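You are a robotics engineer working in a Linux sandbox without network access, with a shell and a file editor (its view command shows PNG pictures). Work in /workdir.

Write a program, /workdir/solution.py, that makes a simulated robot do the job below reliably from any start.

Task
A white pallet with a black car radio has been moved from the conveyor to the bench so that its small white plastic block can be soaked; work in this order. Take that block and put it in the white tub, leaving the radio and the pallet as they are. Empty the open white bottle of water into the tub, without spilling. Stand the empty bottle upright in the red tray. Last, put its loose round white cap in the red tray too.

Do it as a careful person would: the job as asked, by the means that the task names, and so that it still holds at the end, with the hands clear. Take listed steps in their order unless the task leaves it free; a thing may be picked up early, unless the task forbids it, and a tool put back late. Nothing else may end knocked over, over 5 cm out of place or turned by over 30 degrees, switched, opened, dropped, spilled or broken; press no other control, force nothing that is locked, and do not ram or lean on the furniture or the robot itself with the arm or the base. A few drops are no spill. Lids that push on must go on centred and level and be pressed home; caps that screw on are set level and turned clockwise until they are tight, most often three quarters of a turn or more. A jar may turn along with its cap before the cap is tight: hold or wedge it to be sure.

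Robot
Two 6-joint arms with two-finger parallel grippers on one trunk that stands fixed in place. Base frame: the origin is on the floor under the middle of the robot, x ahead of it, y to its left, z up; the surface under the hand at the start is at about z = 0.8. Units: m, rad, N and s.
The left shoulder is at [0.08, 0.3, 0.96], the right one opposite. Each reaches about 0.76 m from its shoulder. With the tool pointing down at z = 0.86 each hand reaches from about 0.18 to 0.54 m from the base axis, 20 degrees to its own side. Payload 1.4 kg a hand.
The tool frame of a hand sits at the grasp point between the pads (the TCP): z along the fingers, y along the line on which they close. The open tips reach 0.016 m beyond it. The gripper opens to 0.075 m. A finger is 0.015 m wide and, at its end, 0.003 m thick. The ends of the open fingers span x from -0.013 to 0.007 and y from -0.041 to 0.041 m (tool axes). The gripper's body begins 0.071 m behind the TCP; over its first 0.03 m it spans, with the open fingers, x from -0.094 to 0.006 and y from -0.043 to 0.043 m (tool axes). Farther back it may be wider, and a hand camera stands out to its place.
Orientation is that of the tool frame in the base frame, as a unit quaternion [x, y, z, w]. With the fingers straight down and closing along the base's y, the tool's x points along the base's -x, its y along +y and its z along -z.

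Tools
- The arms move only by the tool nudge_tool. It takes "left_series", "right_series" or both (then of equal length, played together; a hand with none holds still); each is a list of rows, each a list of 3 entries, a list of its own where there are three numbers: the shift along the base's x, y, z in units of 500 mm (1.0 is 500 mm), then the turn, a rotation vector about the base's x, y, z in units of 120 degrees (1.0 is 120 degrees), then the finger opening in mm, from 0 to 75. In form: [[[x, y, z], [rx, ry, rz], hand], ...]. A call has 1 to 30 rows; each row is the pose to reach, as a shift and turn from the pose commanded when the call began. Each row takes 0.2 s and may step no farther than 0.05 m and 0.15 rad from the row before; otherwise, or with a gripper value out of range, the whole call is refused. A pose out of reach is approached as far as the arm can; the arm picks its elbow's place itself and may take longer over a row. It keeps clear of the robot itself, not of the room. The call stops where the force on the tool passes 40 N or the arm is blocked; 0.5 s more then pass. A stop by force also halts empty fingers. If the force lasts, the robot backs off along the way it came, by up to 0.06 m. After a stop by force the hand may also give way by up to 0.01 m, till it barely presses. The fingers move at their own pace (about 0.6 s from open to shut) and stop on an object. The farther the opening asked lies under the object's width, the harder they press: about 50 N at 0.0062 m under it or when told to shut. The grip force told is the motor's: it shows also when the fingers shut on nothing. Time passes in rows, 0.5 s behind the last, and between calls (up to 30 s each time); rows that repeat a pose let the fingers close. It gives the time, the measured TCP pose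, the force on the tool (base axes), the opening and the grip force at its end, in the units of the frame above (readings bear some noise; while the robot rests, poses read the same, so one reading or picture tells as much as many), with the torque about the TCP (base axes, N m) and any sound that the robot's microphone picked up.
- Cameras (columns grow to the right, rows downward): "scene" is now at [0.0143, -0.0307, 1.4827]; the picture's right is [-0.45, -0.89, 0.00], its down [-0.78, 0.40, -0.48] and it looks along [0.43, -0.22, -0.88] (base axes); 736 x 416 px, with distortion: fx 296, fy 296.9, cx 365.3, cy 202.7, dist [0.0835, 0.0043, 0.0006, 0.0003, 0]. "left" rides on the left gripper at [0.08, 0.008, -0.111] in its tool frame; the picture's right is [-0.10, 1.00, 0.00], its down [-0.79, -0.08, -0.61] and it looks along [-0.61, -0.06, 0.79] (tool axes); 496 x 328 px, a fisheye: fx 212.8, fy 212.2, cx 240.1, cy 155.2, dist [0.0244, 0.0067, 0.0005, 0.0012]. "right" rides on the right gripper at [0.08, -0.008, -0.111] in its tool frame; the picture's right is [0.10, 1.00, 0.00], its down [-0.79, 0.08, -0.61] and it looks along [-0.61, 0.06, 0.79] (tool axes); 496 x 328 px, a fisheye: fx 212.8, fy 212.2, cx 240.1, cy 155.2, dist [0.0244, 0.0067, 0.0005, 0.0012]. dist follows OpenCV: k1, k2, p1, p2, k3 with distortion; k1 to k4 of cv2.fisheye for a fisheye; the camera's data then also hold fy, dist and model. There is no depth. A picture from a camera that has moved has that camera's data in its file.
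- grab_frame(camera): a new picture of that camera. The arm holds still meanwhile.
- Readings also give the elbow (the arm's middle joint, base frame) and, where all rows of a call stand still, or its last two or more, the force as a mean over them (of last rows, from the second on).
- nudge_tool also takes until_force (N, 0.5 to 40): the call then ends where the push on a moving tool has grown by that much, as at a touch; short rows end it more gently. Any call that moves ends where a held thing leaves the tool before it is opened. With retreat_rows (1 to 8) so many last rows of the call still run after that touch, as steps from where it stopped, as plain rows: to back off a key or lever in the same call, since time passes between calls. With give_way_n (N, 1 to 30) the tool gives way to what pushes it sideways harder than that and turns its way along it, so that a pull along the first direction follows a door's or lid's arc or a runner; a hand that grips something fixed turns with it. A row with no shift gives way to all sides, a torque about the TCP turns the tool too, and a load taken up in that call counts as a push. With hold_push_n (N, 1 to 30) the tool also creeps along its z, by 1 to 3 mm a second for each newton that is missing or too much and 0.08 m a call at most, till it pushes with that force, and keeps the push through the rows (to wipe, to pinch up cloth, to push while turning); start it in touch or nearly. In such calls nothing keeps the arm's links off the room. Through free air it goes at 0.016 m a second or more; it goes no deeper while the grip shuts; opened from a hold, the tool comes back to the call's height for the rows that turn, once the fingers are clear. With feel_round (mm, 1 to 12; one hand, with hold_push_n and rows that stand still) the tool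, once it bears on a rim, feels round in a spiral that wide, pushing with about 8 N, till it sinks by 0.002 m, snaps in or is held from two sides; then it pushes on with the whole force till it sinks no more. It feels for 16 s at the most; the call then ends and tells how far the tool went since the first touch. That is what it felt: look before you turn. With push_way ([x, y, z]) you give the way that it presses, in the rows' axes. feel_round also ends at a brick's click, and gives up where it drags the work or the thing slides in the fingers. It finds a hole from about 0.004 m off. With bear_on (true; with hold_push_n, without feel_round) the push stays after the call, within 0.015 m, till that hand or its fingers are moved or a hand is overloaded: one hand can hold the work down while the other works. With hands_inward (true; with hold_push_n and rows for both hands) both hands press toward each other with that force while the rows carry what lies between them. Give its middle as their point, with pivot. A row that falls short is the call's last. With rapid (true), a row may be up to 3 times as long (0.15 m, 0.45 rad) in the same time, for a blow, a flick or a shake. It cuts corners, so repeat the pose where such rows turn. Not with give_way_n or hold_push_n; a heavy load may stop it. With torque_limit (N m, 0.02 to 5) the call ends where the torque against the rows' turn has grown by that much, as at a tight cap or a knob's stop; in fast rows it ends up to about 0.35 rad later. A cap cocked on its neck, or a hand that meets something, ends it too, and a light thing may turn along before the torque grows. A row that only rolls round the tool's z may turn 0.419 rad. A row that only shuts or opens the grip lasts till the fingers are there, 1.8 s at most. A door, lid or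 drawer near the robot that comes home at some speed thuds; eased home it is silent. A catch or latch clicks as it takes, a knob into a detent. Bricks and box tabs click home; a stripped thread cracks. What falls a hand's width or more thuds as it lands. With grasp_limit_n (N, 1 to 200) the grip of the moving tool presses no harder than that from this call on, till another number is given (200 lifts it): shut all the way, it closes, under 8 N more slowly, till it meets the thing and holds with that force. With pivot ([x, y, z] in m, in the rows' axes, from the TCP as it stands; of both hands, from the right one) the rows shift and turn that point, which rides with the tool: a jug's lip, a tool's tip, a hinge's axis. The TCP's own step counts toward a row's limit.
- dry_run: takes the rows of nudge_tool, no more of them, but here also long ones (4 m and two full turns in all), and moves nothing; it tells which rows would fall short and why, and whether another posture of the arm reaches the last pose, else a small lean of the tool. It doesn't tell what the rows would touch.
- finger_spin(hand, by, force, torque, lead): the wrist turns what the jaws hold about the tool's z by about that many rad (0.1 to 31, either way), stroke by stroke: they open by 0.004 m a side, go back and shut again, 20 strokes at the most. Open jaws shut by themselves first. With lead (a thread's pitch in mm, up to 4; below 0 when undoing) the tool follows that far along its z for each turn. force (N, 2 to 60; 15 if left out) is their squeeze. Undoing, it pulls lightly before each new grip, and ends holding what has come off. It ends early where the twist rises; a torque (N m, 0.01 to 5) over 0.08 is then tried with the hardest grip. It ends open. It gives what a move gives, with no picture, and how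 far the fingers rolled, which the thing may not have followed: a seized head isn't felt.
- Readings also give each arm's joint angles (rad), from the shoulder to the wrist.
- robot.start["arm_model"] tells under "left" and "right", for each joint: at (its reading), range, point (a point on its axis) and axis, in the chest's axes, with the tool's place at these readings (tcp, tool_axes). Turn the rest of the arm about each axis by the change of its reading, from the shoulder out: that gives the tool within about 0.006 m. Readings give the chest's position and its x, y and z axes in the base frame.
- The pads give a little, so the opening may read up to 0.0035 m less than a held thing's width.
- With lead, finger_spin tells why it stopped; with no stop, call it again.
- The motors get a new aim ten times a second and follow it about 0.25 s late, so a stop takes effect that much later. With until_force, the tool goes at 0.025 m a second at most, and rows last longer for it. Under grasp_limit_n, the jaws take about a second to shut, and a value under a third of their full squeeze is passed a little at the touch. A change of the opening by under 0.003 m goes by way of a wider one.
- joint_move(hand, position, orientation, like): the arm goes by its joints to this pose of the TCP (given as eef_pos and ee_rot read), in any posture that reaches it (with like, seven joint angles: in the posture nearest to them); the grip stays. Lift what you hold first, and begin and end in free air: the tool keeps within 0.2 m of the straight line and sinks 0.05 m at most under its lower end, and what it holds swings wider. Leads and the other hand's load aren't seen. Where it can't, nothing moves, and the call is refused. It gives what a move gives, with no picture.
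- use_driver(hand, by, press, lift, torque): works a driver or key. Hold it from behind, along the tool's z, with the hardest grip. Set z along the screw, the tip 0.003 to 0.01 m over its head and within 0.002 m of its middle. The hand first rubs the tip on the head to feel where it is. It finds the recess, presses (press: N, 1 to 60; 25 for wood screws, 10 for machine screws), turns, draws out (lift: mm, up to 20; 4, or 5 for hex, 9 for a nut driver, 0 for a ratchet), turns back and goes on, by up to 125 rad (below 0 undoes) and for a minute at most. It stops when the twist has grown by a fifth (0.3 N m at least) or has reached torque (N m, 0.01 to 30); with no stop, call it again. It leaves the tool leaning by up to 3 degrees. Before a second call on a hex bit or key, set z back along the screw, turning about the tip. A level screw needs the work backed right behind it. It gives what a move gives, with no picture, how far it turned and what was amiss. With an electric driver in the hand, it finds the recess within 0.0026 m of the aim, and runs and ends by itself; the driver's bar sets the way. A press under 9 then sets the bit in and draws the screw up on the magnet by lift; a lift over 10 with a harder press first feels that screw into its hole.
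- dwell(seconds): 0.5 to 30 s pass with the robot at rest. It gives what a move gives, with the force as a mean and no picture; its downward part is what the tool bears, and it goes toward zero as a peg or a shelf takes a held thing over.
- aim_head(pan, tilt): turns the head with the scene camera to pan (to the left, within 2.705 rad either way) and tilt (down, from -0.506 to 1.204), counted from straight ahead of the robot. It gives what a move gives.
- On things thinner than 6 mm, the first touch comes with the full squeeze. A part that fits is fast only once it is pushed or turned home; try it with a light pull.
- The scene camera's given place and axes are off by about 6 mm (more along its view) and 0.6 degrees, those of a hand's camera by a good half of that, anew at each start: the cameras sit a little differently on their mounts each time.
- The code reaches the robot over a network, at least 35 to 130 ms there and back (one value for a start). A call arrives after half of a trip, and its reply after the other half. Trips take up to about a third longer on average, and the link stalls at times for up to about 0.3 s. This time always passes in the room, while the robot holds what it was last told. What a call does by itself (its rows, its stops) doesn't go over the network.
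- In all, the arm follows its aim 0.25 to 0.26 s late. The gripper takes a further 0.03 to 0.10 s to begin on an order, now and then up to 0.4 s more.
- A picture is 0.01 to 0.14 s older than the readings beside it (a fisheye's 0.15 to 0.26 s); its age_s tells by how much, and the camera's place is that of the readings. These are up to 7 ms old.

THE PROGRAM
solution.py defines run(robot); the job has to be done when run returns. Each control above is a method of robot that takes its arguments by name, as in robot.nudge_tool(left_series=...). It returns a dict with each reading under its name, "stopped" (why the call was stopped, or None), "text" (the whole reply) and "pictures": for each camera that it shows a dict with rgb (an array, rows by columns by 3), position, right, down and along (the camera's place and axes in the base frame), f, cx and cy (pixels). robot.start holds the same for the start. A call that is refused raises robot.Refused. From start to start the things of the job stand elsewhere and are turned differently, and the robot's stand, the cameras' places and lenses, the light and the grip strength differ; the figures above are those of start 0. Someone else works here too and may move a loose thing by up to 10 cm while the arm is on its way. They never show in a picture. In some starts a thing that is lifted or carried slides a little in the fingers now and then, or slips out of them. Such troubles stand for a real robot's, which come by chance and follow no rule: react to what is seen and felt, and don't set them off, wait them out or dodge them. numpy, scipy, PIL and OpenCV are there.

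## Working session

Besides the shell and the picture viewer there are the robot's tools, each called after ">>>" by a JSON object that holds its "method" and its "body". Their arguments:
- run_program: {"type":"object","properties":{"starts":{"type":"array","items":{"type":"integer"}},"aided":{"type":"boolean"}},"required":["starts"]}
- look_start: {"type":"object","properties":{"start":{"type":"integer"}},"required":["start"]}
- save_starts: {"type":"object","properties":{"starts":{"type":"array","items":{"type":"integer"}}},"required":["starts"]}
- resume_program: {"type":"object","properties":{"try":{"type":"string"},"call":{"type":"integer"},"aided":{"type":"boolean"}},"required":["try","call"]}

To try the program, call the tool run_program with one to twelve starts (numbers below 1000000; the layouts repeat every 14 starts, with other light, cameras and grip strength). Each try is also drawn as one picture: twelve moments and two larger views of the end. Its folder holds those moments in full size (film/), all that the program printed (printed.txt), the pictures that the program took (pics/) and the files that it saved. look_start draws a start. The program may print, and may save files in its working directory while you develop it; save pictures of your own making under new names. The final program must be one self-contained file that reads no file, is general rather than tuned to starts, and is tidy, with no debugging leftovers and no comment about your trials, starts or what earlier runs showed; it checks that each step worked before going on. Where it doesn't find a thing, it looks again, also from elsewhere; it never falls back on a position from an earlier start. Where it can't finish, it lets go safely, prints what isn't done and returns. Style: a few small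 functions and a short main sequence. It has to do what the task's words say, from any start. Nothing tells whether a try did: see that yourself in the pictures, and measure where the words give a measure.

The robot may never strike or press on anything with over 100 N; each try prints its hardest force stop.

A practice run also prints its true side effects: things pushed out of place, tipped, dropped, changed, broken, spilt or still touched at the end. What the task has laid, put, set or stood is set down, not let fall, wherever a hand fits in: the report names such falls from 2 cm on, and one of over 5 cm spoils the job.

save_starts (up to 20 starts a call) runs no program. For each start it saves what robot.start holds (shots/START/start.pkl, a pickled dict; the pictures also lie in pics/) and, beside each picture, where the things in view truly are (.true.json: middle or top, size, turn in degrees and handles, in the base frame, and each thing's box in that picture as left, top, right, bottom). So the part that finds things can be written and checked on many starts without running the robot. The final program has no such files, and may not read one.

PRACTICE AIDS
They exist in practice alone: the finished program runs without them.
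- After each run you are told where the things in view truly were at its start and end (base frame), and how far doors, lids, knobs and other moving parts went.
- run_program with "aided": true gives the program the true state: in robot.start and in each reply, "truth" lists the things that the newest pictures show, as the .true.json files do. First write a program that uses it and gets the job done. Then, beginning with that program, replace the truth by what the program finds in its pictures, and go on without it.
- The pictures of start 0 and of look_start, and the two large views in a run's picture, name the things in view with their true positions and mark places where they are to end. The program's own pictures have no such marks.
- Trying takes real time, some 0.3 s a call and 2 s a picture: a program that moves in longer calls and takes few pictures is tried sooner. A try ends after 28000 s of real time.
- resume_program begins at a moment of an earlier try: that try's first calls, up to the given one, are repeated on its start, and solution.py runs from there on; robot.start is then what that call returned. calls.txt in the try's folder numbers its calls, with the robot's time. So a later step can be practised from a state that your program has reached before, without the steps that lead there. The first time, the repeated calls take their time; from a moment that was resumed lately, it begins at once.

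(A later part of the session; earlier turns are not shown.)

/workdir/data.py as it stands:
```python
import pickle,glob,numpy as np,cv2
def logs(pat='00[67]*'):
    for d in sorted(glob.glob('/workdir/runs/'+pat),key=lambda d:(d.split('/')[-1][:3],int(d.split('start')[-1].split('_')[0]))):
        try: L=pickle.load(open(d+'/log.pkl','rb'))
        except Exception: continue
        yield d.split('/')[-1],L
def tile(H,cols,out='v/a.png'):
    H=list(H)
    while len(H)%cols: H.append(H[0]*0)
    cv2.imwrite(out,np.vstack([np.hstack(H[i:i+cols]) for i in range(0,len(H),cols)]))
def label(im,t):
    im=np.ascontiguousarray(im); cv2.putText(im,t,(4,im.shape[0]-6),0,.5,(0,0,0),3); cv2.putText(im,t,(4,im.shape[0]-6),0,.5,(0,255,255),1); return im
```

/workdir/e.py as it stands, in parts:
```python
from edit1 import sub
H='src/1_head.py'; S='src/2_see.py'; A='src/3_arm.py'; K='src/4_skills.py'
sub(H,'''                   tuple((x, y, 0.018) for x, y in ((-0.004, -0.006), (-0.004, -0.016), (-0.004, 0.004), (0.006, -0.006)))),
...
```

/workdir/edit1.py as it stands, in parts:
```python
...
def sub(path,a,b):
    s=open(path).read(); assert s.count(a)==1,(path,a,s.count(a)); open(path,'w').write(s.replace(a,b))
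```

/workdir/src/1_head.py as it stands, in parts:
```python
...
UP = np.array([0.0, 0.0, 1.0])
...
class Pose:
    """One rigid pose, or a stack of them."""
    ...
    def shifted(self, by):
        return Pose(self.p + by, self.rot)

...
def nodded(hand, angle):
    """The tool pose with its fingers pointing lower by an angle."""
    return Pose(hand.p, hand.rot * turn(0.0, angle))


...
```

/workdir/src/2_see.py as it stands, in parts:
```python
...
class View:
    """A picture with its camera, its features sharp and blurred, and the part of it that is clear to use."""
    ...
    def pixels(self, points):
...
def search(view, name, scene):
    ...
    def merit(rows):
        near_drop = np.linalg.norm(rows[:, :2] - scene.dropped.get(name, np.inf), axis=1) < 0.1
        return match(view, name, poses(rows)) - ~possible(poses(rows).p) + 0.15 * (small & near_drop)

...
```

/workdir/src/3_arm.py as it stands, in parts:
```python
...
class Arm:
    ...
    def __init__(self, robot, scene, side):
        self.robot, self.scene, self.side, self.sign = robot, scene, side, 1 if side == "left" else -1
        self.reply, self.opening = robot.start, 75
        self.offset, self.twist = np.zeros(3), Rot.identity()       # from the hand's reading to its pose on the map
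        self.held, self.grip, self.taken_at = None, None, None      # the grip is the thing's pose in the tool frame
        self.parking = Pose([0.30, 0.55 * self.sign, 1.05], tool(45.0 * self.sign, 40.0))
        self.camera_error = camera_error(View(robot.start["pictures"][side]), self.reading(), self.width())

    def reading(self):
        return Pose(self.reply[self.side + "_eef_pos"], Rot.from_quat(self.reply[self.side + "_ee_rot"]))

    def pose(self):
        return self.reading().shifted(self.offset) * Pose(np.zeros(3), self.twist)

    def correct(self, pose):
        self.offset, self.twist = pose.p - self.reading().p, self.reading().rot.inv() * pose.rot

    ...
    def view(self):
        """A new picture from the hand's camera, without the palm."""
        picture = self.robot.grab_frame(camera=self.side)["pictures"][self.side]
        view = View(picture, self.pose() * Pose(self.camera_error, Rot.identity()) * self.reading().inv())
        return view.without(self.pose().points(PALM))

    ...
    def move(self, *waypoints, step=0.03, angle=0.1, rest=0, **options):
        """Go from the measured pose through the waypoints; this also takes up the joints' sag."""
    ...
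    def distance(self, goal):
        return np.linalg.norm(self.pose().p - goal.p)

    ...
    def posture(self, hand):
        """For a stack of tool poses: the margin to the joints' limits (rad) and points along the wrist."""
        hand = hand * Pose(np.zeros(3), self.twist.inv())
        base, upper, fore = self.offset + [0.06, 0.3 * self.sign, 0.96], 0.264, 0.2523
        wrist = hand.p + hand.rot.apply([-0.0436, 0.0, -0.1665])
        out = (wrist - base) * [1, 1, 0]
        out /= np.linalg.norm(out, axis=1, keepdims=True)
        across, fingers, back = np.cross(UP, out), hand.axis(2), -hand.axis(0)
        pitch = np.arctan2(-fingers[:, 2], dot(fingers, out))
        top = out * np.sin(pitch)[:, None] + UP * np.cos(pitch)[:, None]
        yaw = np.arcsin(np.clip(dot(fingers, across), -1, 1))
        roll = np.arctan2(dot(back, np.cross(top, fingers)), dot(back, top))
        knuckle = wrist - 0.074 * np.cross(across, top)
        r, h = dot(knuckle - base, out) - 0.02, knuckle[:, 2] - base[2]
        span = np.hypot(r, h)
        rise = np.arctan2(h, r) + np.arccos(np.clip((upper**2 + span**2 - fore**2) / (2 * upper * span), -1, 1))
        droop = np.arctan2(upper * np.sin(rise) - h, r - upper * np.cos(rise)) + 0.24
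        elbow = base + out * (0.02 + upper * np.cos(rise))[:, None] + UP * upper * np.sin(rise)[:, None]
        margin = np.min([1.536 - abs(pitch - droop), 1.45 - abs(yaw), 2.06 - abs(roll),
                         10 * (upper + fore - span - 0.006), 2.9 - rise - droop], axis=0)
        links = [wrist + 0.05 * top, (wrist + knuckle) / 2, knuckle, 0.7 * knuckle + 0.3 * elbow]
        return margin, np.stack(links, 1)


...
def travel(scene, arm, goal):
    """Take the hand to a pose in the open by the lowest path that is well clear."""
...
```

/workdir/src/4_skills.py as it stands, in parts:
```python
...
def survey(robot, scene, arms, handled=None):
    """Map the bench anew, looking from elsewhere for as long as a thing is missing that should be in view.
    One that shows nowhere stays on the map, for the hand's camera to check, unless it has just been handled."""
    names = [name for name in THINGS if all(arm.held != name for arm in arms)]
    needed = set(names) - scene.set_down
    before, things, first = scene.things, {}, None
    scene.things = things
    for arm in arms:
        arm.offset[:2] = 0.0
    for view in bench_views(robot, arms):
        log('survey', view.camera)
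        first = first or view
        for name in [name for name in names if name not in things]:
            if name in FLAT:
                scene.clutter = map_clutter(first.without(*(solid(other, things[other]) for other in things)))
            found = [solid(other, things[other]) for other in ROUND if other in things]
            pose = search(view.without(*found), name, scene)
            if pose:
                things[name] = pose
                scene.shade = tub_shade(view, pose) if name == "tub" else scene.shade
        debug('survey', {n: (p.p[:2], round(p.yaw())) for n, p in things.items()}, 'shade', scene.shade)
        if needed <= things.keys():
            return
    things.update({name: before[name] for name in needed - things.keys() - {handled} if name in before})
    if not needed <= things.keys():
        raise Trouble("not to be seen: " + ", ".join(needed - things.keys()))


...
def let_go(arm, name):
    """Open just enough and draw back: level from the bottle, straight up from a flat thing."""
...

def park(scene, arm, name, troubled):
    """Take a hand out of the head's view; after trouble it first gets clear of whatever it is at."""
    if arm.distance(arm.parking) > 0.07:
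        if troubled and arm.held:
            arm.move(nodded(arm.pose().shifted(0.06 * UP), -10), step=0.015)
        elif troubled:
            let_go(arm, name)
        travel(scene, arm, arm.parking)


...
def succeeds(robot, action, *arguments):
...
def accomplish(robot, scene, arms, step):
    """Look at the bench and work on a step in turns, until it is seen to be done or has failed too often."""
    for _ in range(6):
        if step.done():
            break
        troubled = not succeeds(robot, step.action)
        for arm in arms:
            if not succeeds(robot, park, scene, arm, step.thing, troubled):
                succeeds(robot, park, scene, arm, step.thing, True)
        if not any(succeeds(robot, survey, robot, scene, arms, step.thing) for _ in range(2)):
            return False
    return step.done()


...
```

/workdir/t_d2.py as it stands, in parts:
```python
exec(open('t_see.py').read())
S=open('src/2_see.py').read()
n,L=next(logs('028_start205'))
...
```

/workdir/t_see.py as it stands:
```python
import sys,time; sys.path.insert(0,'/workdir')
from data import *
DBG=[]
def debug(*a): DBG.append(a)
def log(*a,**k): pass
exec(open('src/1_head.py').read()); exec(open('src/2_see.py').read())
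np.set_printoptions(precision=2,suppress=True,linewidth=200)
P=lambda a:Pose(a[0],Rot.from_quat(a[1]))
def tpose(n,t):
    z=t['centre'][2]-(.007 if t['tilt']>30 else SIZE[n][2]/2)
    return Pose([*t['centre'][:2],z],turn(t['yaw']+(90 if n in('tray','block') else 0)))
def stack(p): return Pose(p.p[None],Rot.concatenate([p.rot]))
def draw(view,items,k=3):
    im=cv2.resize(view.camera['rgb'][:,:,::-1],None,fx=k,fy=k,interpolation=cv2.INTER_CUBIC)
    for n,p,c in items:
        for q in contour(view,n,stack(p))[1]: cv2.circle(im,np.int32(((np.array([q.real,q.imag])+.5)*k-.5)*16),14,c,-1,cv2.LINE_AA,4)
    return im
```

View /workdir/v/a.png

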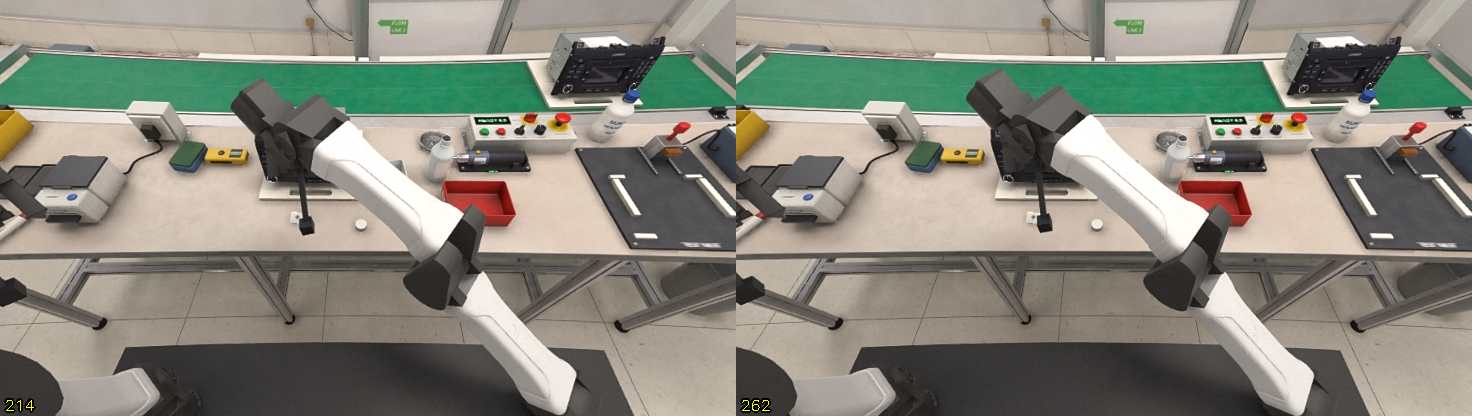

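```bash
cd /workdir && cp -r src src_029 && python3 - <<'EOF'
from edit1 import sub
sub('src/4_skills.py','''def park(scene, arm, name, troubled):
    """Take a hand out of the head's view; after trouble it first gets clear of whatever it is at."""
    if arm.distance(arm.parking) > 0.07:
        if troubled and arm.held:
            arm.move(nodded(arm.pose().shifted(0.06 * UP), -10), step=0.015)
        elif troubled:
            let_go(arm, name)
        travel(scene, arm, arm.parking)
''','''def park(scene, arm, name, troubles):
    """Take a hand out of the head's view. After trouble it first gets clear of whatever it is at: upward, and
    after more trouble also toward its shoulder. An empty hand then drops its correction, which may be at fault."""
    if arm.distance(arm.parking) < 0.07:
        return
    if troubles == 1 and not arm.held:
        let_go(arm, name)
    elif troubles:
        inward = 0.15 * (troubles > 1) * (arm.shoulder - arm.pose().p) * [1, 1, 0]
        arm.move(nodded(arm.pose().shifted(inward + 0.06 * UP), -10), step=0.015)
    travel(scene, arm, arm.parking)
    if troubles and not arm.held:
        arm.correct(arm.reading())
''')
sub('src/4_skills.py','''        troubled = not succeeds(robot, step.action)
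        for arm in arms:
            if not succeeds(robot, park, scene, arm, step.thing, troubled):
                succeeds(robot, park, scene, arm, step.thing, True)
        if not any(succeeds(robot, survey, robot, scene, arms, step.thing) for _ in range(2)):
            return False
''','''        troubles = range(0 if succeeds(robot, step.action) else 1, 4)
        parked = [any(succeeds(robot, park, scene, arm, step.thing, count) for count in troubles) for arm in arms]
        if not all(parked) or not any(succeeds(robot, survey, robot, scene, arms, step.thing) for _ in range(2)):
            return False
''')
sub('src/3_arm.py','''        self.parking = Pose(''','''        self.shoulder = np.array([0.06, 0.3 * self.sign, 0.96])
        self.parking = Pose(''')
sub('src/3_arm.py','self.offset + [0.06, 0.3 * self.sign, 0.96], 0.264','self.shoulder + self.offset, 0.264')
EOF
python3 build.py dev x_drop.py
```

```text
1091 lines
```

>>> {"method": "run_program", "body": {"starts": [200,213], "aided": true}}

```text
start 200: the program ran to its end; ended at 473 s after 220 calls; force stops 0; side effects: none; picture: runs/030_start200/film.png
truly, at the start (base frame, m): small white edge block middle [0.472, 0.142, 0.809], turned -90.0 degrees; sponge tub middle [0.463, -0.096, 0.82], turned -94.0 degrees; rinse water bottle middle [0.631, -0.109, 0.874], turned -95.0 degrees; reject tray top [0.443, -0.259, 0.804], turned 99.0 degrees; lid middle [0.4, 0.01, 0.808], turned -90.0 degrees; reject tray middle [0.443, -0.259, 0.827], turned 99.0 degrees; radio volume knob middle [0.52, 0.248, 0.855], turned to 0.0 degrees (shut 0.0, open 270.0); radio mute key middle [0.532, 0.256, 0.888], slid to -0.0 (shut 0.0, open 0.001); radio aux key middle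 [0.534, 0.256, 0.904], slid to -0.0 (shut 0.0, open 0.001); radio test key middle [0.53, 0.237, 0.888], slid to -0.0 (shut 0.0, open 0.001); radio fm key middle [0.536, 0.256, 0.92], slid to -0.0 (shut 0.0, open 0.001); radio disc key middle [0.532, 0.237, 0.904], slid to -0.0 (shut 0.0, open 0.001); radio am key middle [0.534, 0.237, 0.92], slid to -0.0 (shut 0.0, open 0.001); radio lower left soft key middle [0.527, 0.211, 0.881], slid to -0.0 (shut 0.0, open 0.001); radio power key middle [0.538, 0.246, 0.936], slid to -0.0 (shut 0.0, open 0.001); radio upper left soft key middle [0.53, 0.211, 0.902], slid to -0.0 (shut 0.0, open 0.001)
truly, at the end (base frame, m): small white edge block middle [0.471, -0.099, 0.813], turned 82.0 degrees; sponge tub middle [0.463, -0.096, 0.82], turned -94.0 degrees; rinse water bottle middle [0.631, -0.109, 0.874], turned -95.0 degrees; reject tray top [0.443, -0.259, 0.804], turned 99.0 degrees; lid middle [0.478, -0.289, 0.812], turned -154.0 degrees; reject tray middle [0.443, -0.259, 0.827], turned 99.0 degrees; blue print button middle [0.434, 0.68, 0.877], slid to -0.0 (shut 0.0, open 0.002); printer lid middle [0.51, 0.71, 0.882], turned to -0.0 degrees (shut 0.0, open 110.0); label printer middle [0.476, 0.71, 0.839], turned -90.0 degrees; radio fm key middle [0.536, 0.256, 0.92], slid to -0.0 (shut 0.0, open 0.001); radio power key middle [0.538, 0.246, 0.936], slid to -0.0 (shut 0.0, open 0.001); radio aux key middle [0.534, 0.256, 0.904], slid to -0.0 (shut 0.0, open 0.001); radio mute key middle [0.532, 0.256, 0.888], slid to -0.0 (shut 0.0, open 0.001); radio am key middle [0.534, 0.237, 0.92], slid to -0.0 (shut 0.0, open 0.001); sponge middle [0.63, 0.515, 0.816]; radio disc key middle [0.532, 0.237, 0.904], slid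 to -0.0 (shut 0.0, open 0.001)
truly, parts that move: radio volume knob turns from 0 (shut) to 270 (open) degrees: 0 at the start, 0 to 0 on the way, 0 at the end; radio mute key slides from 0 (shut) to 1 (open) mm: -0 at the start, -0 to -0 on the way, -0 at the end; radio aux key slides from 0 (shut) to 1 (open) mm: -0 at the start, -0 to -0 on the way, -0 at the end; radio test key slides from 0 (shut) to 1 (open) mm: -0 at the start, -0 to -0 on the way, -0 at the end; radio fm key slides from 0 (shut) to 1 (open) mm: -0 at the start, -0 to -0 on the way, -0 at the end; radio disc key slides from 0 (shut) to 1 (open) mm: -0 at the start, -0 to -0 on the way, -0 at the end; radio am key slides from 0 (shut) to 1 (open) mm: -0 at the start, -0 to -0 on the way, -0 at the end; radio lower left soft key slides from 0 (shut) to 1 (open) mm: -0 at the start, -0 to -0 on the way, -0 at the end
the block is not in the fingers
block 25 0.03 ok [0.43, 0.14, 0.813] 90 -88.0
the block is not in the fingers
block 12 0.02 ok [0.443, 0.142, 0.813] 90 -70.0
the block is not in the fingers
block -40 0.03 ok [0.422, 0.195, 0.813] 90 136.0
the block is not where it was
the block is not in the fingers
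block 18 0.035 ok [0.42, 0.106, 0.809] 180 136.0
block final True
the cap is not in the fingers
the right hand does not get to its place
cap -45 0.09 ok [0.465, -0.003, 0.808] 180 -160.0
cap final True

start 213: the program ran to its end; ended at 616 s after 247 calls; force stops 0; side effects: none; picture: runs/030_start213/film.png
truly, at the start (base frame, m): small white edge block middle [0.504, 0.151, 0.809], turned 93.0 degrees; sponge tub middle [0.585, -0.072, 0.82], turned -172.0 degrees; rinse water bottle middle [0.622, -0.205, 0.874], turned -9.0 degrees; reject tray top [0.507, -0.288, 0.804], turned 180.0 degrees; lid middle [0.45, 0.01, 0.808], turned -90.0 degrees; reject tray middle [0.507, -0.288, 0.827], turned 180.0 degrees; radio volume knob middle [0.57, 0.248, 0.855], turned to 0.0 degrees (shut 0.0, open 270.0); radio mute key middle [0.582, 0.256, 0.888], slid to -0.0 (shut 0.0, open 0.001); radio aux key middle [0.584, 0.256, 0.904], slid to -0.0 (shut 0.0, open 0.001); radio test key middle [0.58, 0.237, 0.888], slid to -0.0 (shut 0.0, open 0.001); radio disc key middle [0.582, 0.237, 0.904], slid to -0.0 (shut 0.0, open 0.001); radio fm key middle [0.586, 0.256, 0.92], slid to -0.0 (shut 0.0, open 0.001); radio lower left soft key middle [0.577, 0.211, 0.881], slid to -0.0 (shut 0.0, open 0.001); radio am key middle [0.584, 0.237, 0.92], slid to -0.0 (shut 0.0, open 0.001); radio upper left soft key middle [0.58, 0.211, 0.902], slid to -0.0 (shut 0.0, open 0.001); radio power key middle [0.588, 0.246, 0.936], slid to -0.0 (shut 0.0, open 0.001)
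truly, at the end (base frame, m): small white edge block middle [0.602, -0.07, 0.813], turned 67.0 degrees; sponge tub middle [0.585, -0.072, 0.82], turned -172.0 degrees; rinse water bottle middle [0.622, -0.205, 0.874], turned -9.0 degrees; reject tray top [0.507, -0.288, 0.804], turned 180.0 degrees; lid middle [0.538, -0.014, 0.808], turned -137.0 degrees; reject tray middle [0.507, -0.288, 0.827], turned 180.0 degrees; label printer middle [0.526, 0.71, 0.839], turned -90.0 degrees; printer lid middle [0.56, 0.71, 0.882], turned to -0.0 degrees (shut 0.0, open 110.0); radio fm key middle [0.586, 0.257, 0.92], slid to -0.0 (shut 0.0, open 0.001); radio power key middle [0.588, 0.247, 0.936], slid to -0.0 (shut 0.0, open 0.001); radio aux key middle [0.584, 0.257, 0.904], slid to -0.0 (shut 0.0, open 0.001); radio mute key middle [0.582, 0.257, 0.888], slid to -0.0 (shut 0.0, open 0.001); radio am key middle [0.584, 0.237, 0.92], slid to -0.0 (shut 0.0, open 0.001); radio disc key middle [0.582, 0.237, 0.904], slid to -0.0 (shut 0.0, open 0.001)
truly, parts that move: radio volume knob turns from 0 (shut) to 270 (open) degrees: 0 at the start, 0 to 0 on the way, 0 at the end; radio mute key slides from 0 (shut) to 1 (open) mm: -0 at the start, -0 to -0 on the way, -0 at the end; radio aux key slides from 0 (shut) to 1 (open) mm: -0 at the start, -0 to -0 on the way, -0 at the end; radio test key slides from 0 (shut) to 1 (open) mm: -0 at the start, -0 to -0 on the way, -0 at the end; radio disc key slides from 0 (shut) to 1 (open) mm: -0 at the start, -0 to -0 on the way, -0 at the end; radio fm key slides from 0 (shut) to 1 (open) mm: -0 at the start, -0 to -0 on the way, -0 at the end; radio lower left soft key slides from 0 (shut) to 1 (open) mm: -0 at the start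, -0 to -0 on the way, -0 at the end; radio am key slides from 0 (shut) to 1 (open) mm: -0 at the start, -0 to -0 on the way, -0 at the end
the block is not in the fingers
block 25 0.03 ok [0.467, 0.15, 0.807] 45 94.0
the block is not in the fingers
the right hand does not get to its place
block 12 0.02 ok [0.451, 0.16, 0.809] 180 107.0
the block is not where it was
the block is not where it was
the block is not in the fingers
block -40 0.03 ok [0.512, 0.158, 0.809] 180 110.0
the block is not where it was
the block does not stay in one place
the block is not in the fingers
block 18 0.035 ok [0.482, 0.146, 0.809] 180 74.0
block final True
the cap is not in the fingers
not to be seen: cap
not to be seen: cap
cap -45 0.09 FAILED [0.538, -0.014, 0.808] 180 -137.0
```

```bash
cd /workdir && tail -32 runs/030_start213/debug.txt | cut -c1-220; cat > t_x.py <<'EOF'
exec(open('t_see.py').read())
H=[]
for n,L in logs('030_start213'):
    S=[l for l in L if l['tag']=='survey'][-10:-5]
    for l in S:
        v=View(l['pic']); t=l['truth']['cap']; q=v.pixels(np.array([t['centre']]))[0]; x,y=int(q.real),int(q.imag)
        im=np.pad(l['pic']['rgb'][:,:,::-1],((60,60),(60,60),(0,0)))[max(y+20,0):y+100,max(x+10,0):x+110]
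        if im.shape[:2]==(80,100): H.append(label(cv2.resize(im,None,fx=4,fy=4,interpolation=cv2.INTER_CUBIC),'%.0f'%l['clock']))
tile(H,3)
EOF
python3 t_x.py
```

```text
  [525.8] survey {'tub': (array([ 0.58 , -0.072]), 8), 'bottle': (array([ 0.618, -0.204]), -2), 'tray': (array([ 0.502, -0.284]), 89)} shade 0.0433795
  [535.2] search cap 0.86 [ 0.5 -0.  -7.8]
  [535.2] search block 0.58 [  0.6  -0.  102.1]
  [535.2] survey {'tub': (array([ 0.58 , -0.072]), 8), 'bottle': (array([ 0.618, -0.204]), -2), 'tray': (array([ 0.502, -0.284]), 89)} shade 0.0433795
  [542.8] search cap 0.76 [ 0.5 -0.  -2.2]
  [542.8] search block 0.68 [  0.6  -0.  100.8]
  [542.8] survey {'tub': (array([ 0.58 , -0.072]), 8), 'bottle': (array([ 0.618, -0.204]), -2), 'tray': (array([ 0.502, -0.284]), 89)} shade 0.0433795
  [557.0] search cap 0.72 [ 0.5 -0.2 -7. ]
  [557.0] search block 0.88 [  0.4   0.4 174.1]
  [557.0] survey {'tub': (array([ 0.58 , -0.072]), 8), 'bottle': (array([ 0.618, -0.204]), -2), 'tray': (array([ 0.502, -0.284]), 89), 'block': (array([0.361, 0.357]), 174)} shade 0.0433795
  [570.1] search cap 0.71 [ 0.7 -0.  -5.7]
  [570.1] survey {'tub': (array([ 0.58 , -0.072]), 8), 'bottle': (array([ 0.618, -0.204]), -2), 'tray': (array([ 0.502, -0.284]), 89), 'block': (array([0.361, 0.357]), 174)} shade 0.0433795
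  [570.1] TROUBLE not to be seen: cap
  [571.8] search tub 0.95 [ 0.6 -0.1  8.6]
  [571.8] search bottle 0.92 [ 0.6 -0.2 -1.9]
  [571.8] search tray 1.12 [ 0.5 -0.3 89.4]
  [571.8] search cap 0.82 [ 0.5 -0.  16.9]
  [571.8] search block 0.65 [  0.6  -0.  101.4]
  [571.8] survey {'tub': (array([ 0.58 , -0.072]), 9), 'bottle': (array([ 0.617, -0.204]), -2), 'tray': (array([ 0.503, -0.284]), 89)} shade 0.046059463
  [581.5] search cap 0.86 [ 0.5 -0.  -6.7]
  [581.5] search block 0.6 [  0.6  -0.  102.1]
  [581.5] survey {'tub': (array([ 0.58 , -0.072]), 9), 'bottle': (array([ 0.617, -0.204]), -2), 'tray': (array([ 0.503, -0.284]), 89)} shade 0.046059463
  [589.0] search cap 0.77 [ 0.5 -0.  -2. ]
  [589.0] search block 0.67 [ 0.6 -0.  99.9]
  [589.0] survey {'tub': (array([ 0.58 , -0.072]), 9), 'bottle': (array([ 0.617, -0.204]), -2), 'tray': (array([ 0.503, -0.284]), 89)} shade 0.046059463
  [603.0] search cap 0.7 [  0.5  -0.2 -30.5]
  [603.0] search block 0.81 [  0.4   0.4 176.3]
  [603.0] survey {'tub': (array([ 0.58 , -0.072]), 9), 'bottle': (array([ 0.617, -0.204]), -2), 'tray': (array([ 0.503, -0.284]), 89), 'block': (array([0.36 , 0.356]), 176)} shade 0.046059463
  [616.2] search cap 0.71 [ 0.7 -0.  -5.4]
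  [616.2] survey {'tub': (array([ 0.58 , -0.072]), 9), 'bottle': (array([ 0.617, -0.204]), -2), 'tray': (array([ 0.503, -0.284]), 89), 'block': (array([0.36 , 0.356]), 176)} shade 0.046059463
  [616.2] TROUBLE not to be seen: cap
  [616.2] DROPPED cap False [0.538, -0.014, 0.808] 180 -137.0
```

View /workdir/v/a.png

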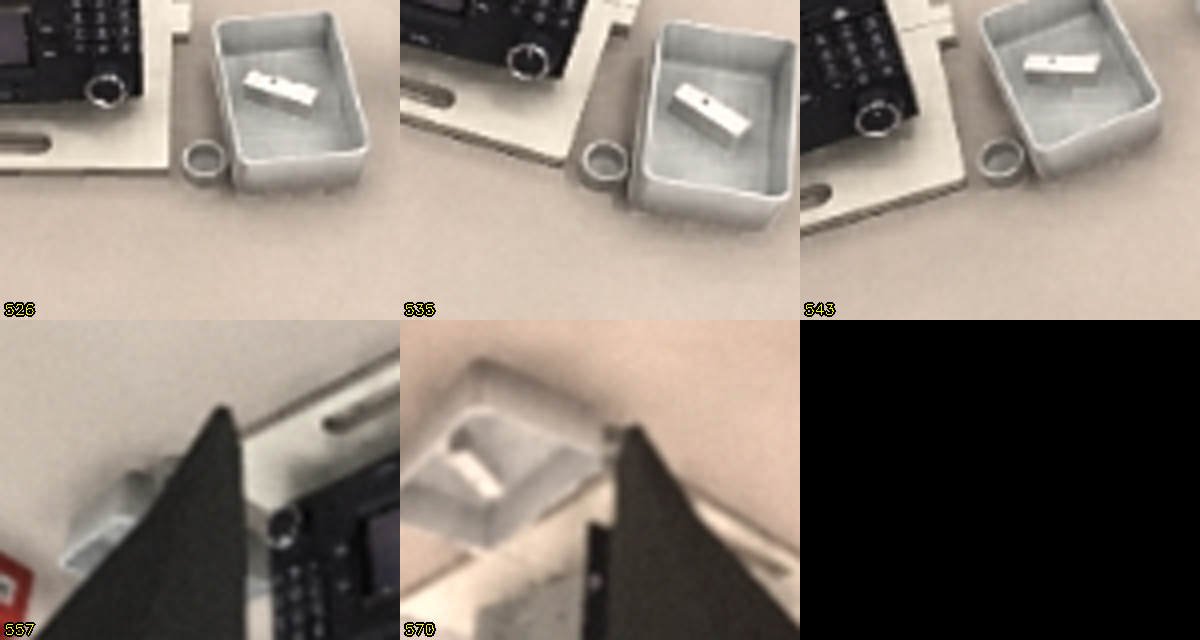

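```bash
cd /workdir && python3 - <<'EOF'
from edit1 import sub
sub('src/4_skills.py','''        for name in [name for name in names if name not in things]:
''','''        for name in [name for name in names if name not in things and (name in needed or view is first)]:
''')
sub('src/2_see.py','np.inf), axis=1) < 0.1\n','np.inf), axis=1) < 0.15\n')
EOF
python3 build.py final && awk 'length>120' solution.py; python3 -m pyflakes solution.py 2>&1 | head; grep -nE "debug|log\(|#" solution.py; cp solution.py solution_final3.py; cp -r src src_031
```

```text
995 lines
python3.13: No module named pyflakes
21:    size: tuple                 # along its x, y and z; the fingers close along y
22:    corner: float               # radius of its upright corners
23:    far_match: float            # a poorer fit to a picture of the whole bench is not this thing
24:    near_match: float           # the same for a close look
25:    hole: tuple = ()            # a dark spot, then the light spots that it stands out against
38:WALL = 0.004                    # thickness of a box's bottom and sides
41:BLOCK_RESTS = ((45, 0.007), (-90, 0.013), (180, 0.009))     # how else it can lie: roll, and height of its middle
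42:OPENING = {"block": 75, "cap": 60, "bottle": 75}        # mm, on the way to each
45:# In the tool frame: the spot of the pads that takes flat things, the camera, and hulls of a shut finger and the palm.
56:# ---------------------------------------------------------------- geometry
197:        self.dropped = {}                   # where each thing was when it left the fingers
226:# ---------------------------------------------------------------- seeing
231:    log, burnt = np.log(rgb.astype(np.float32) + 12), np.clip((rgb.min(2).astype(np.float32) - 240) / 12, 0, 1)
429:# ---------------------------------------------------------------- arms
437:        self.offset, self.twist = np.zeros(3), Rot.identity()       # from the hand's reading to its pose on the map
438:        self.held, self.grip, self.taken_at = None, None, None      # the grip is the thing's pose in the tool frame
547:# ---------------------------------------------------------------- planning
701:# ---------------------------------------------------------------- looking
802:# ---------------------------------------------------------------- handling
940:# ---------------------------------------------------------------- the job
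```

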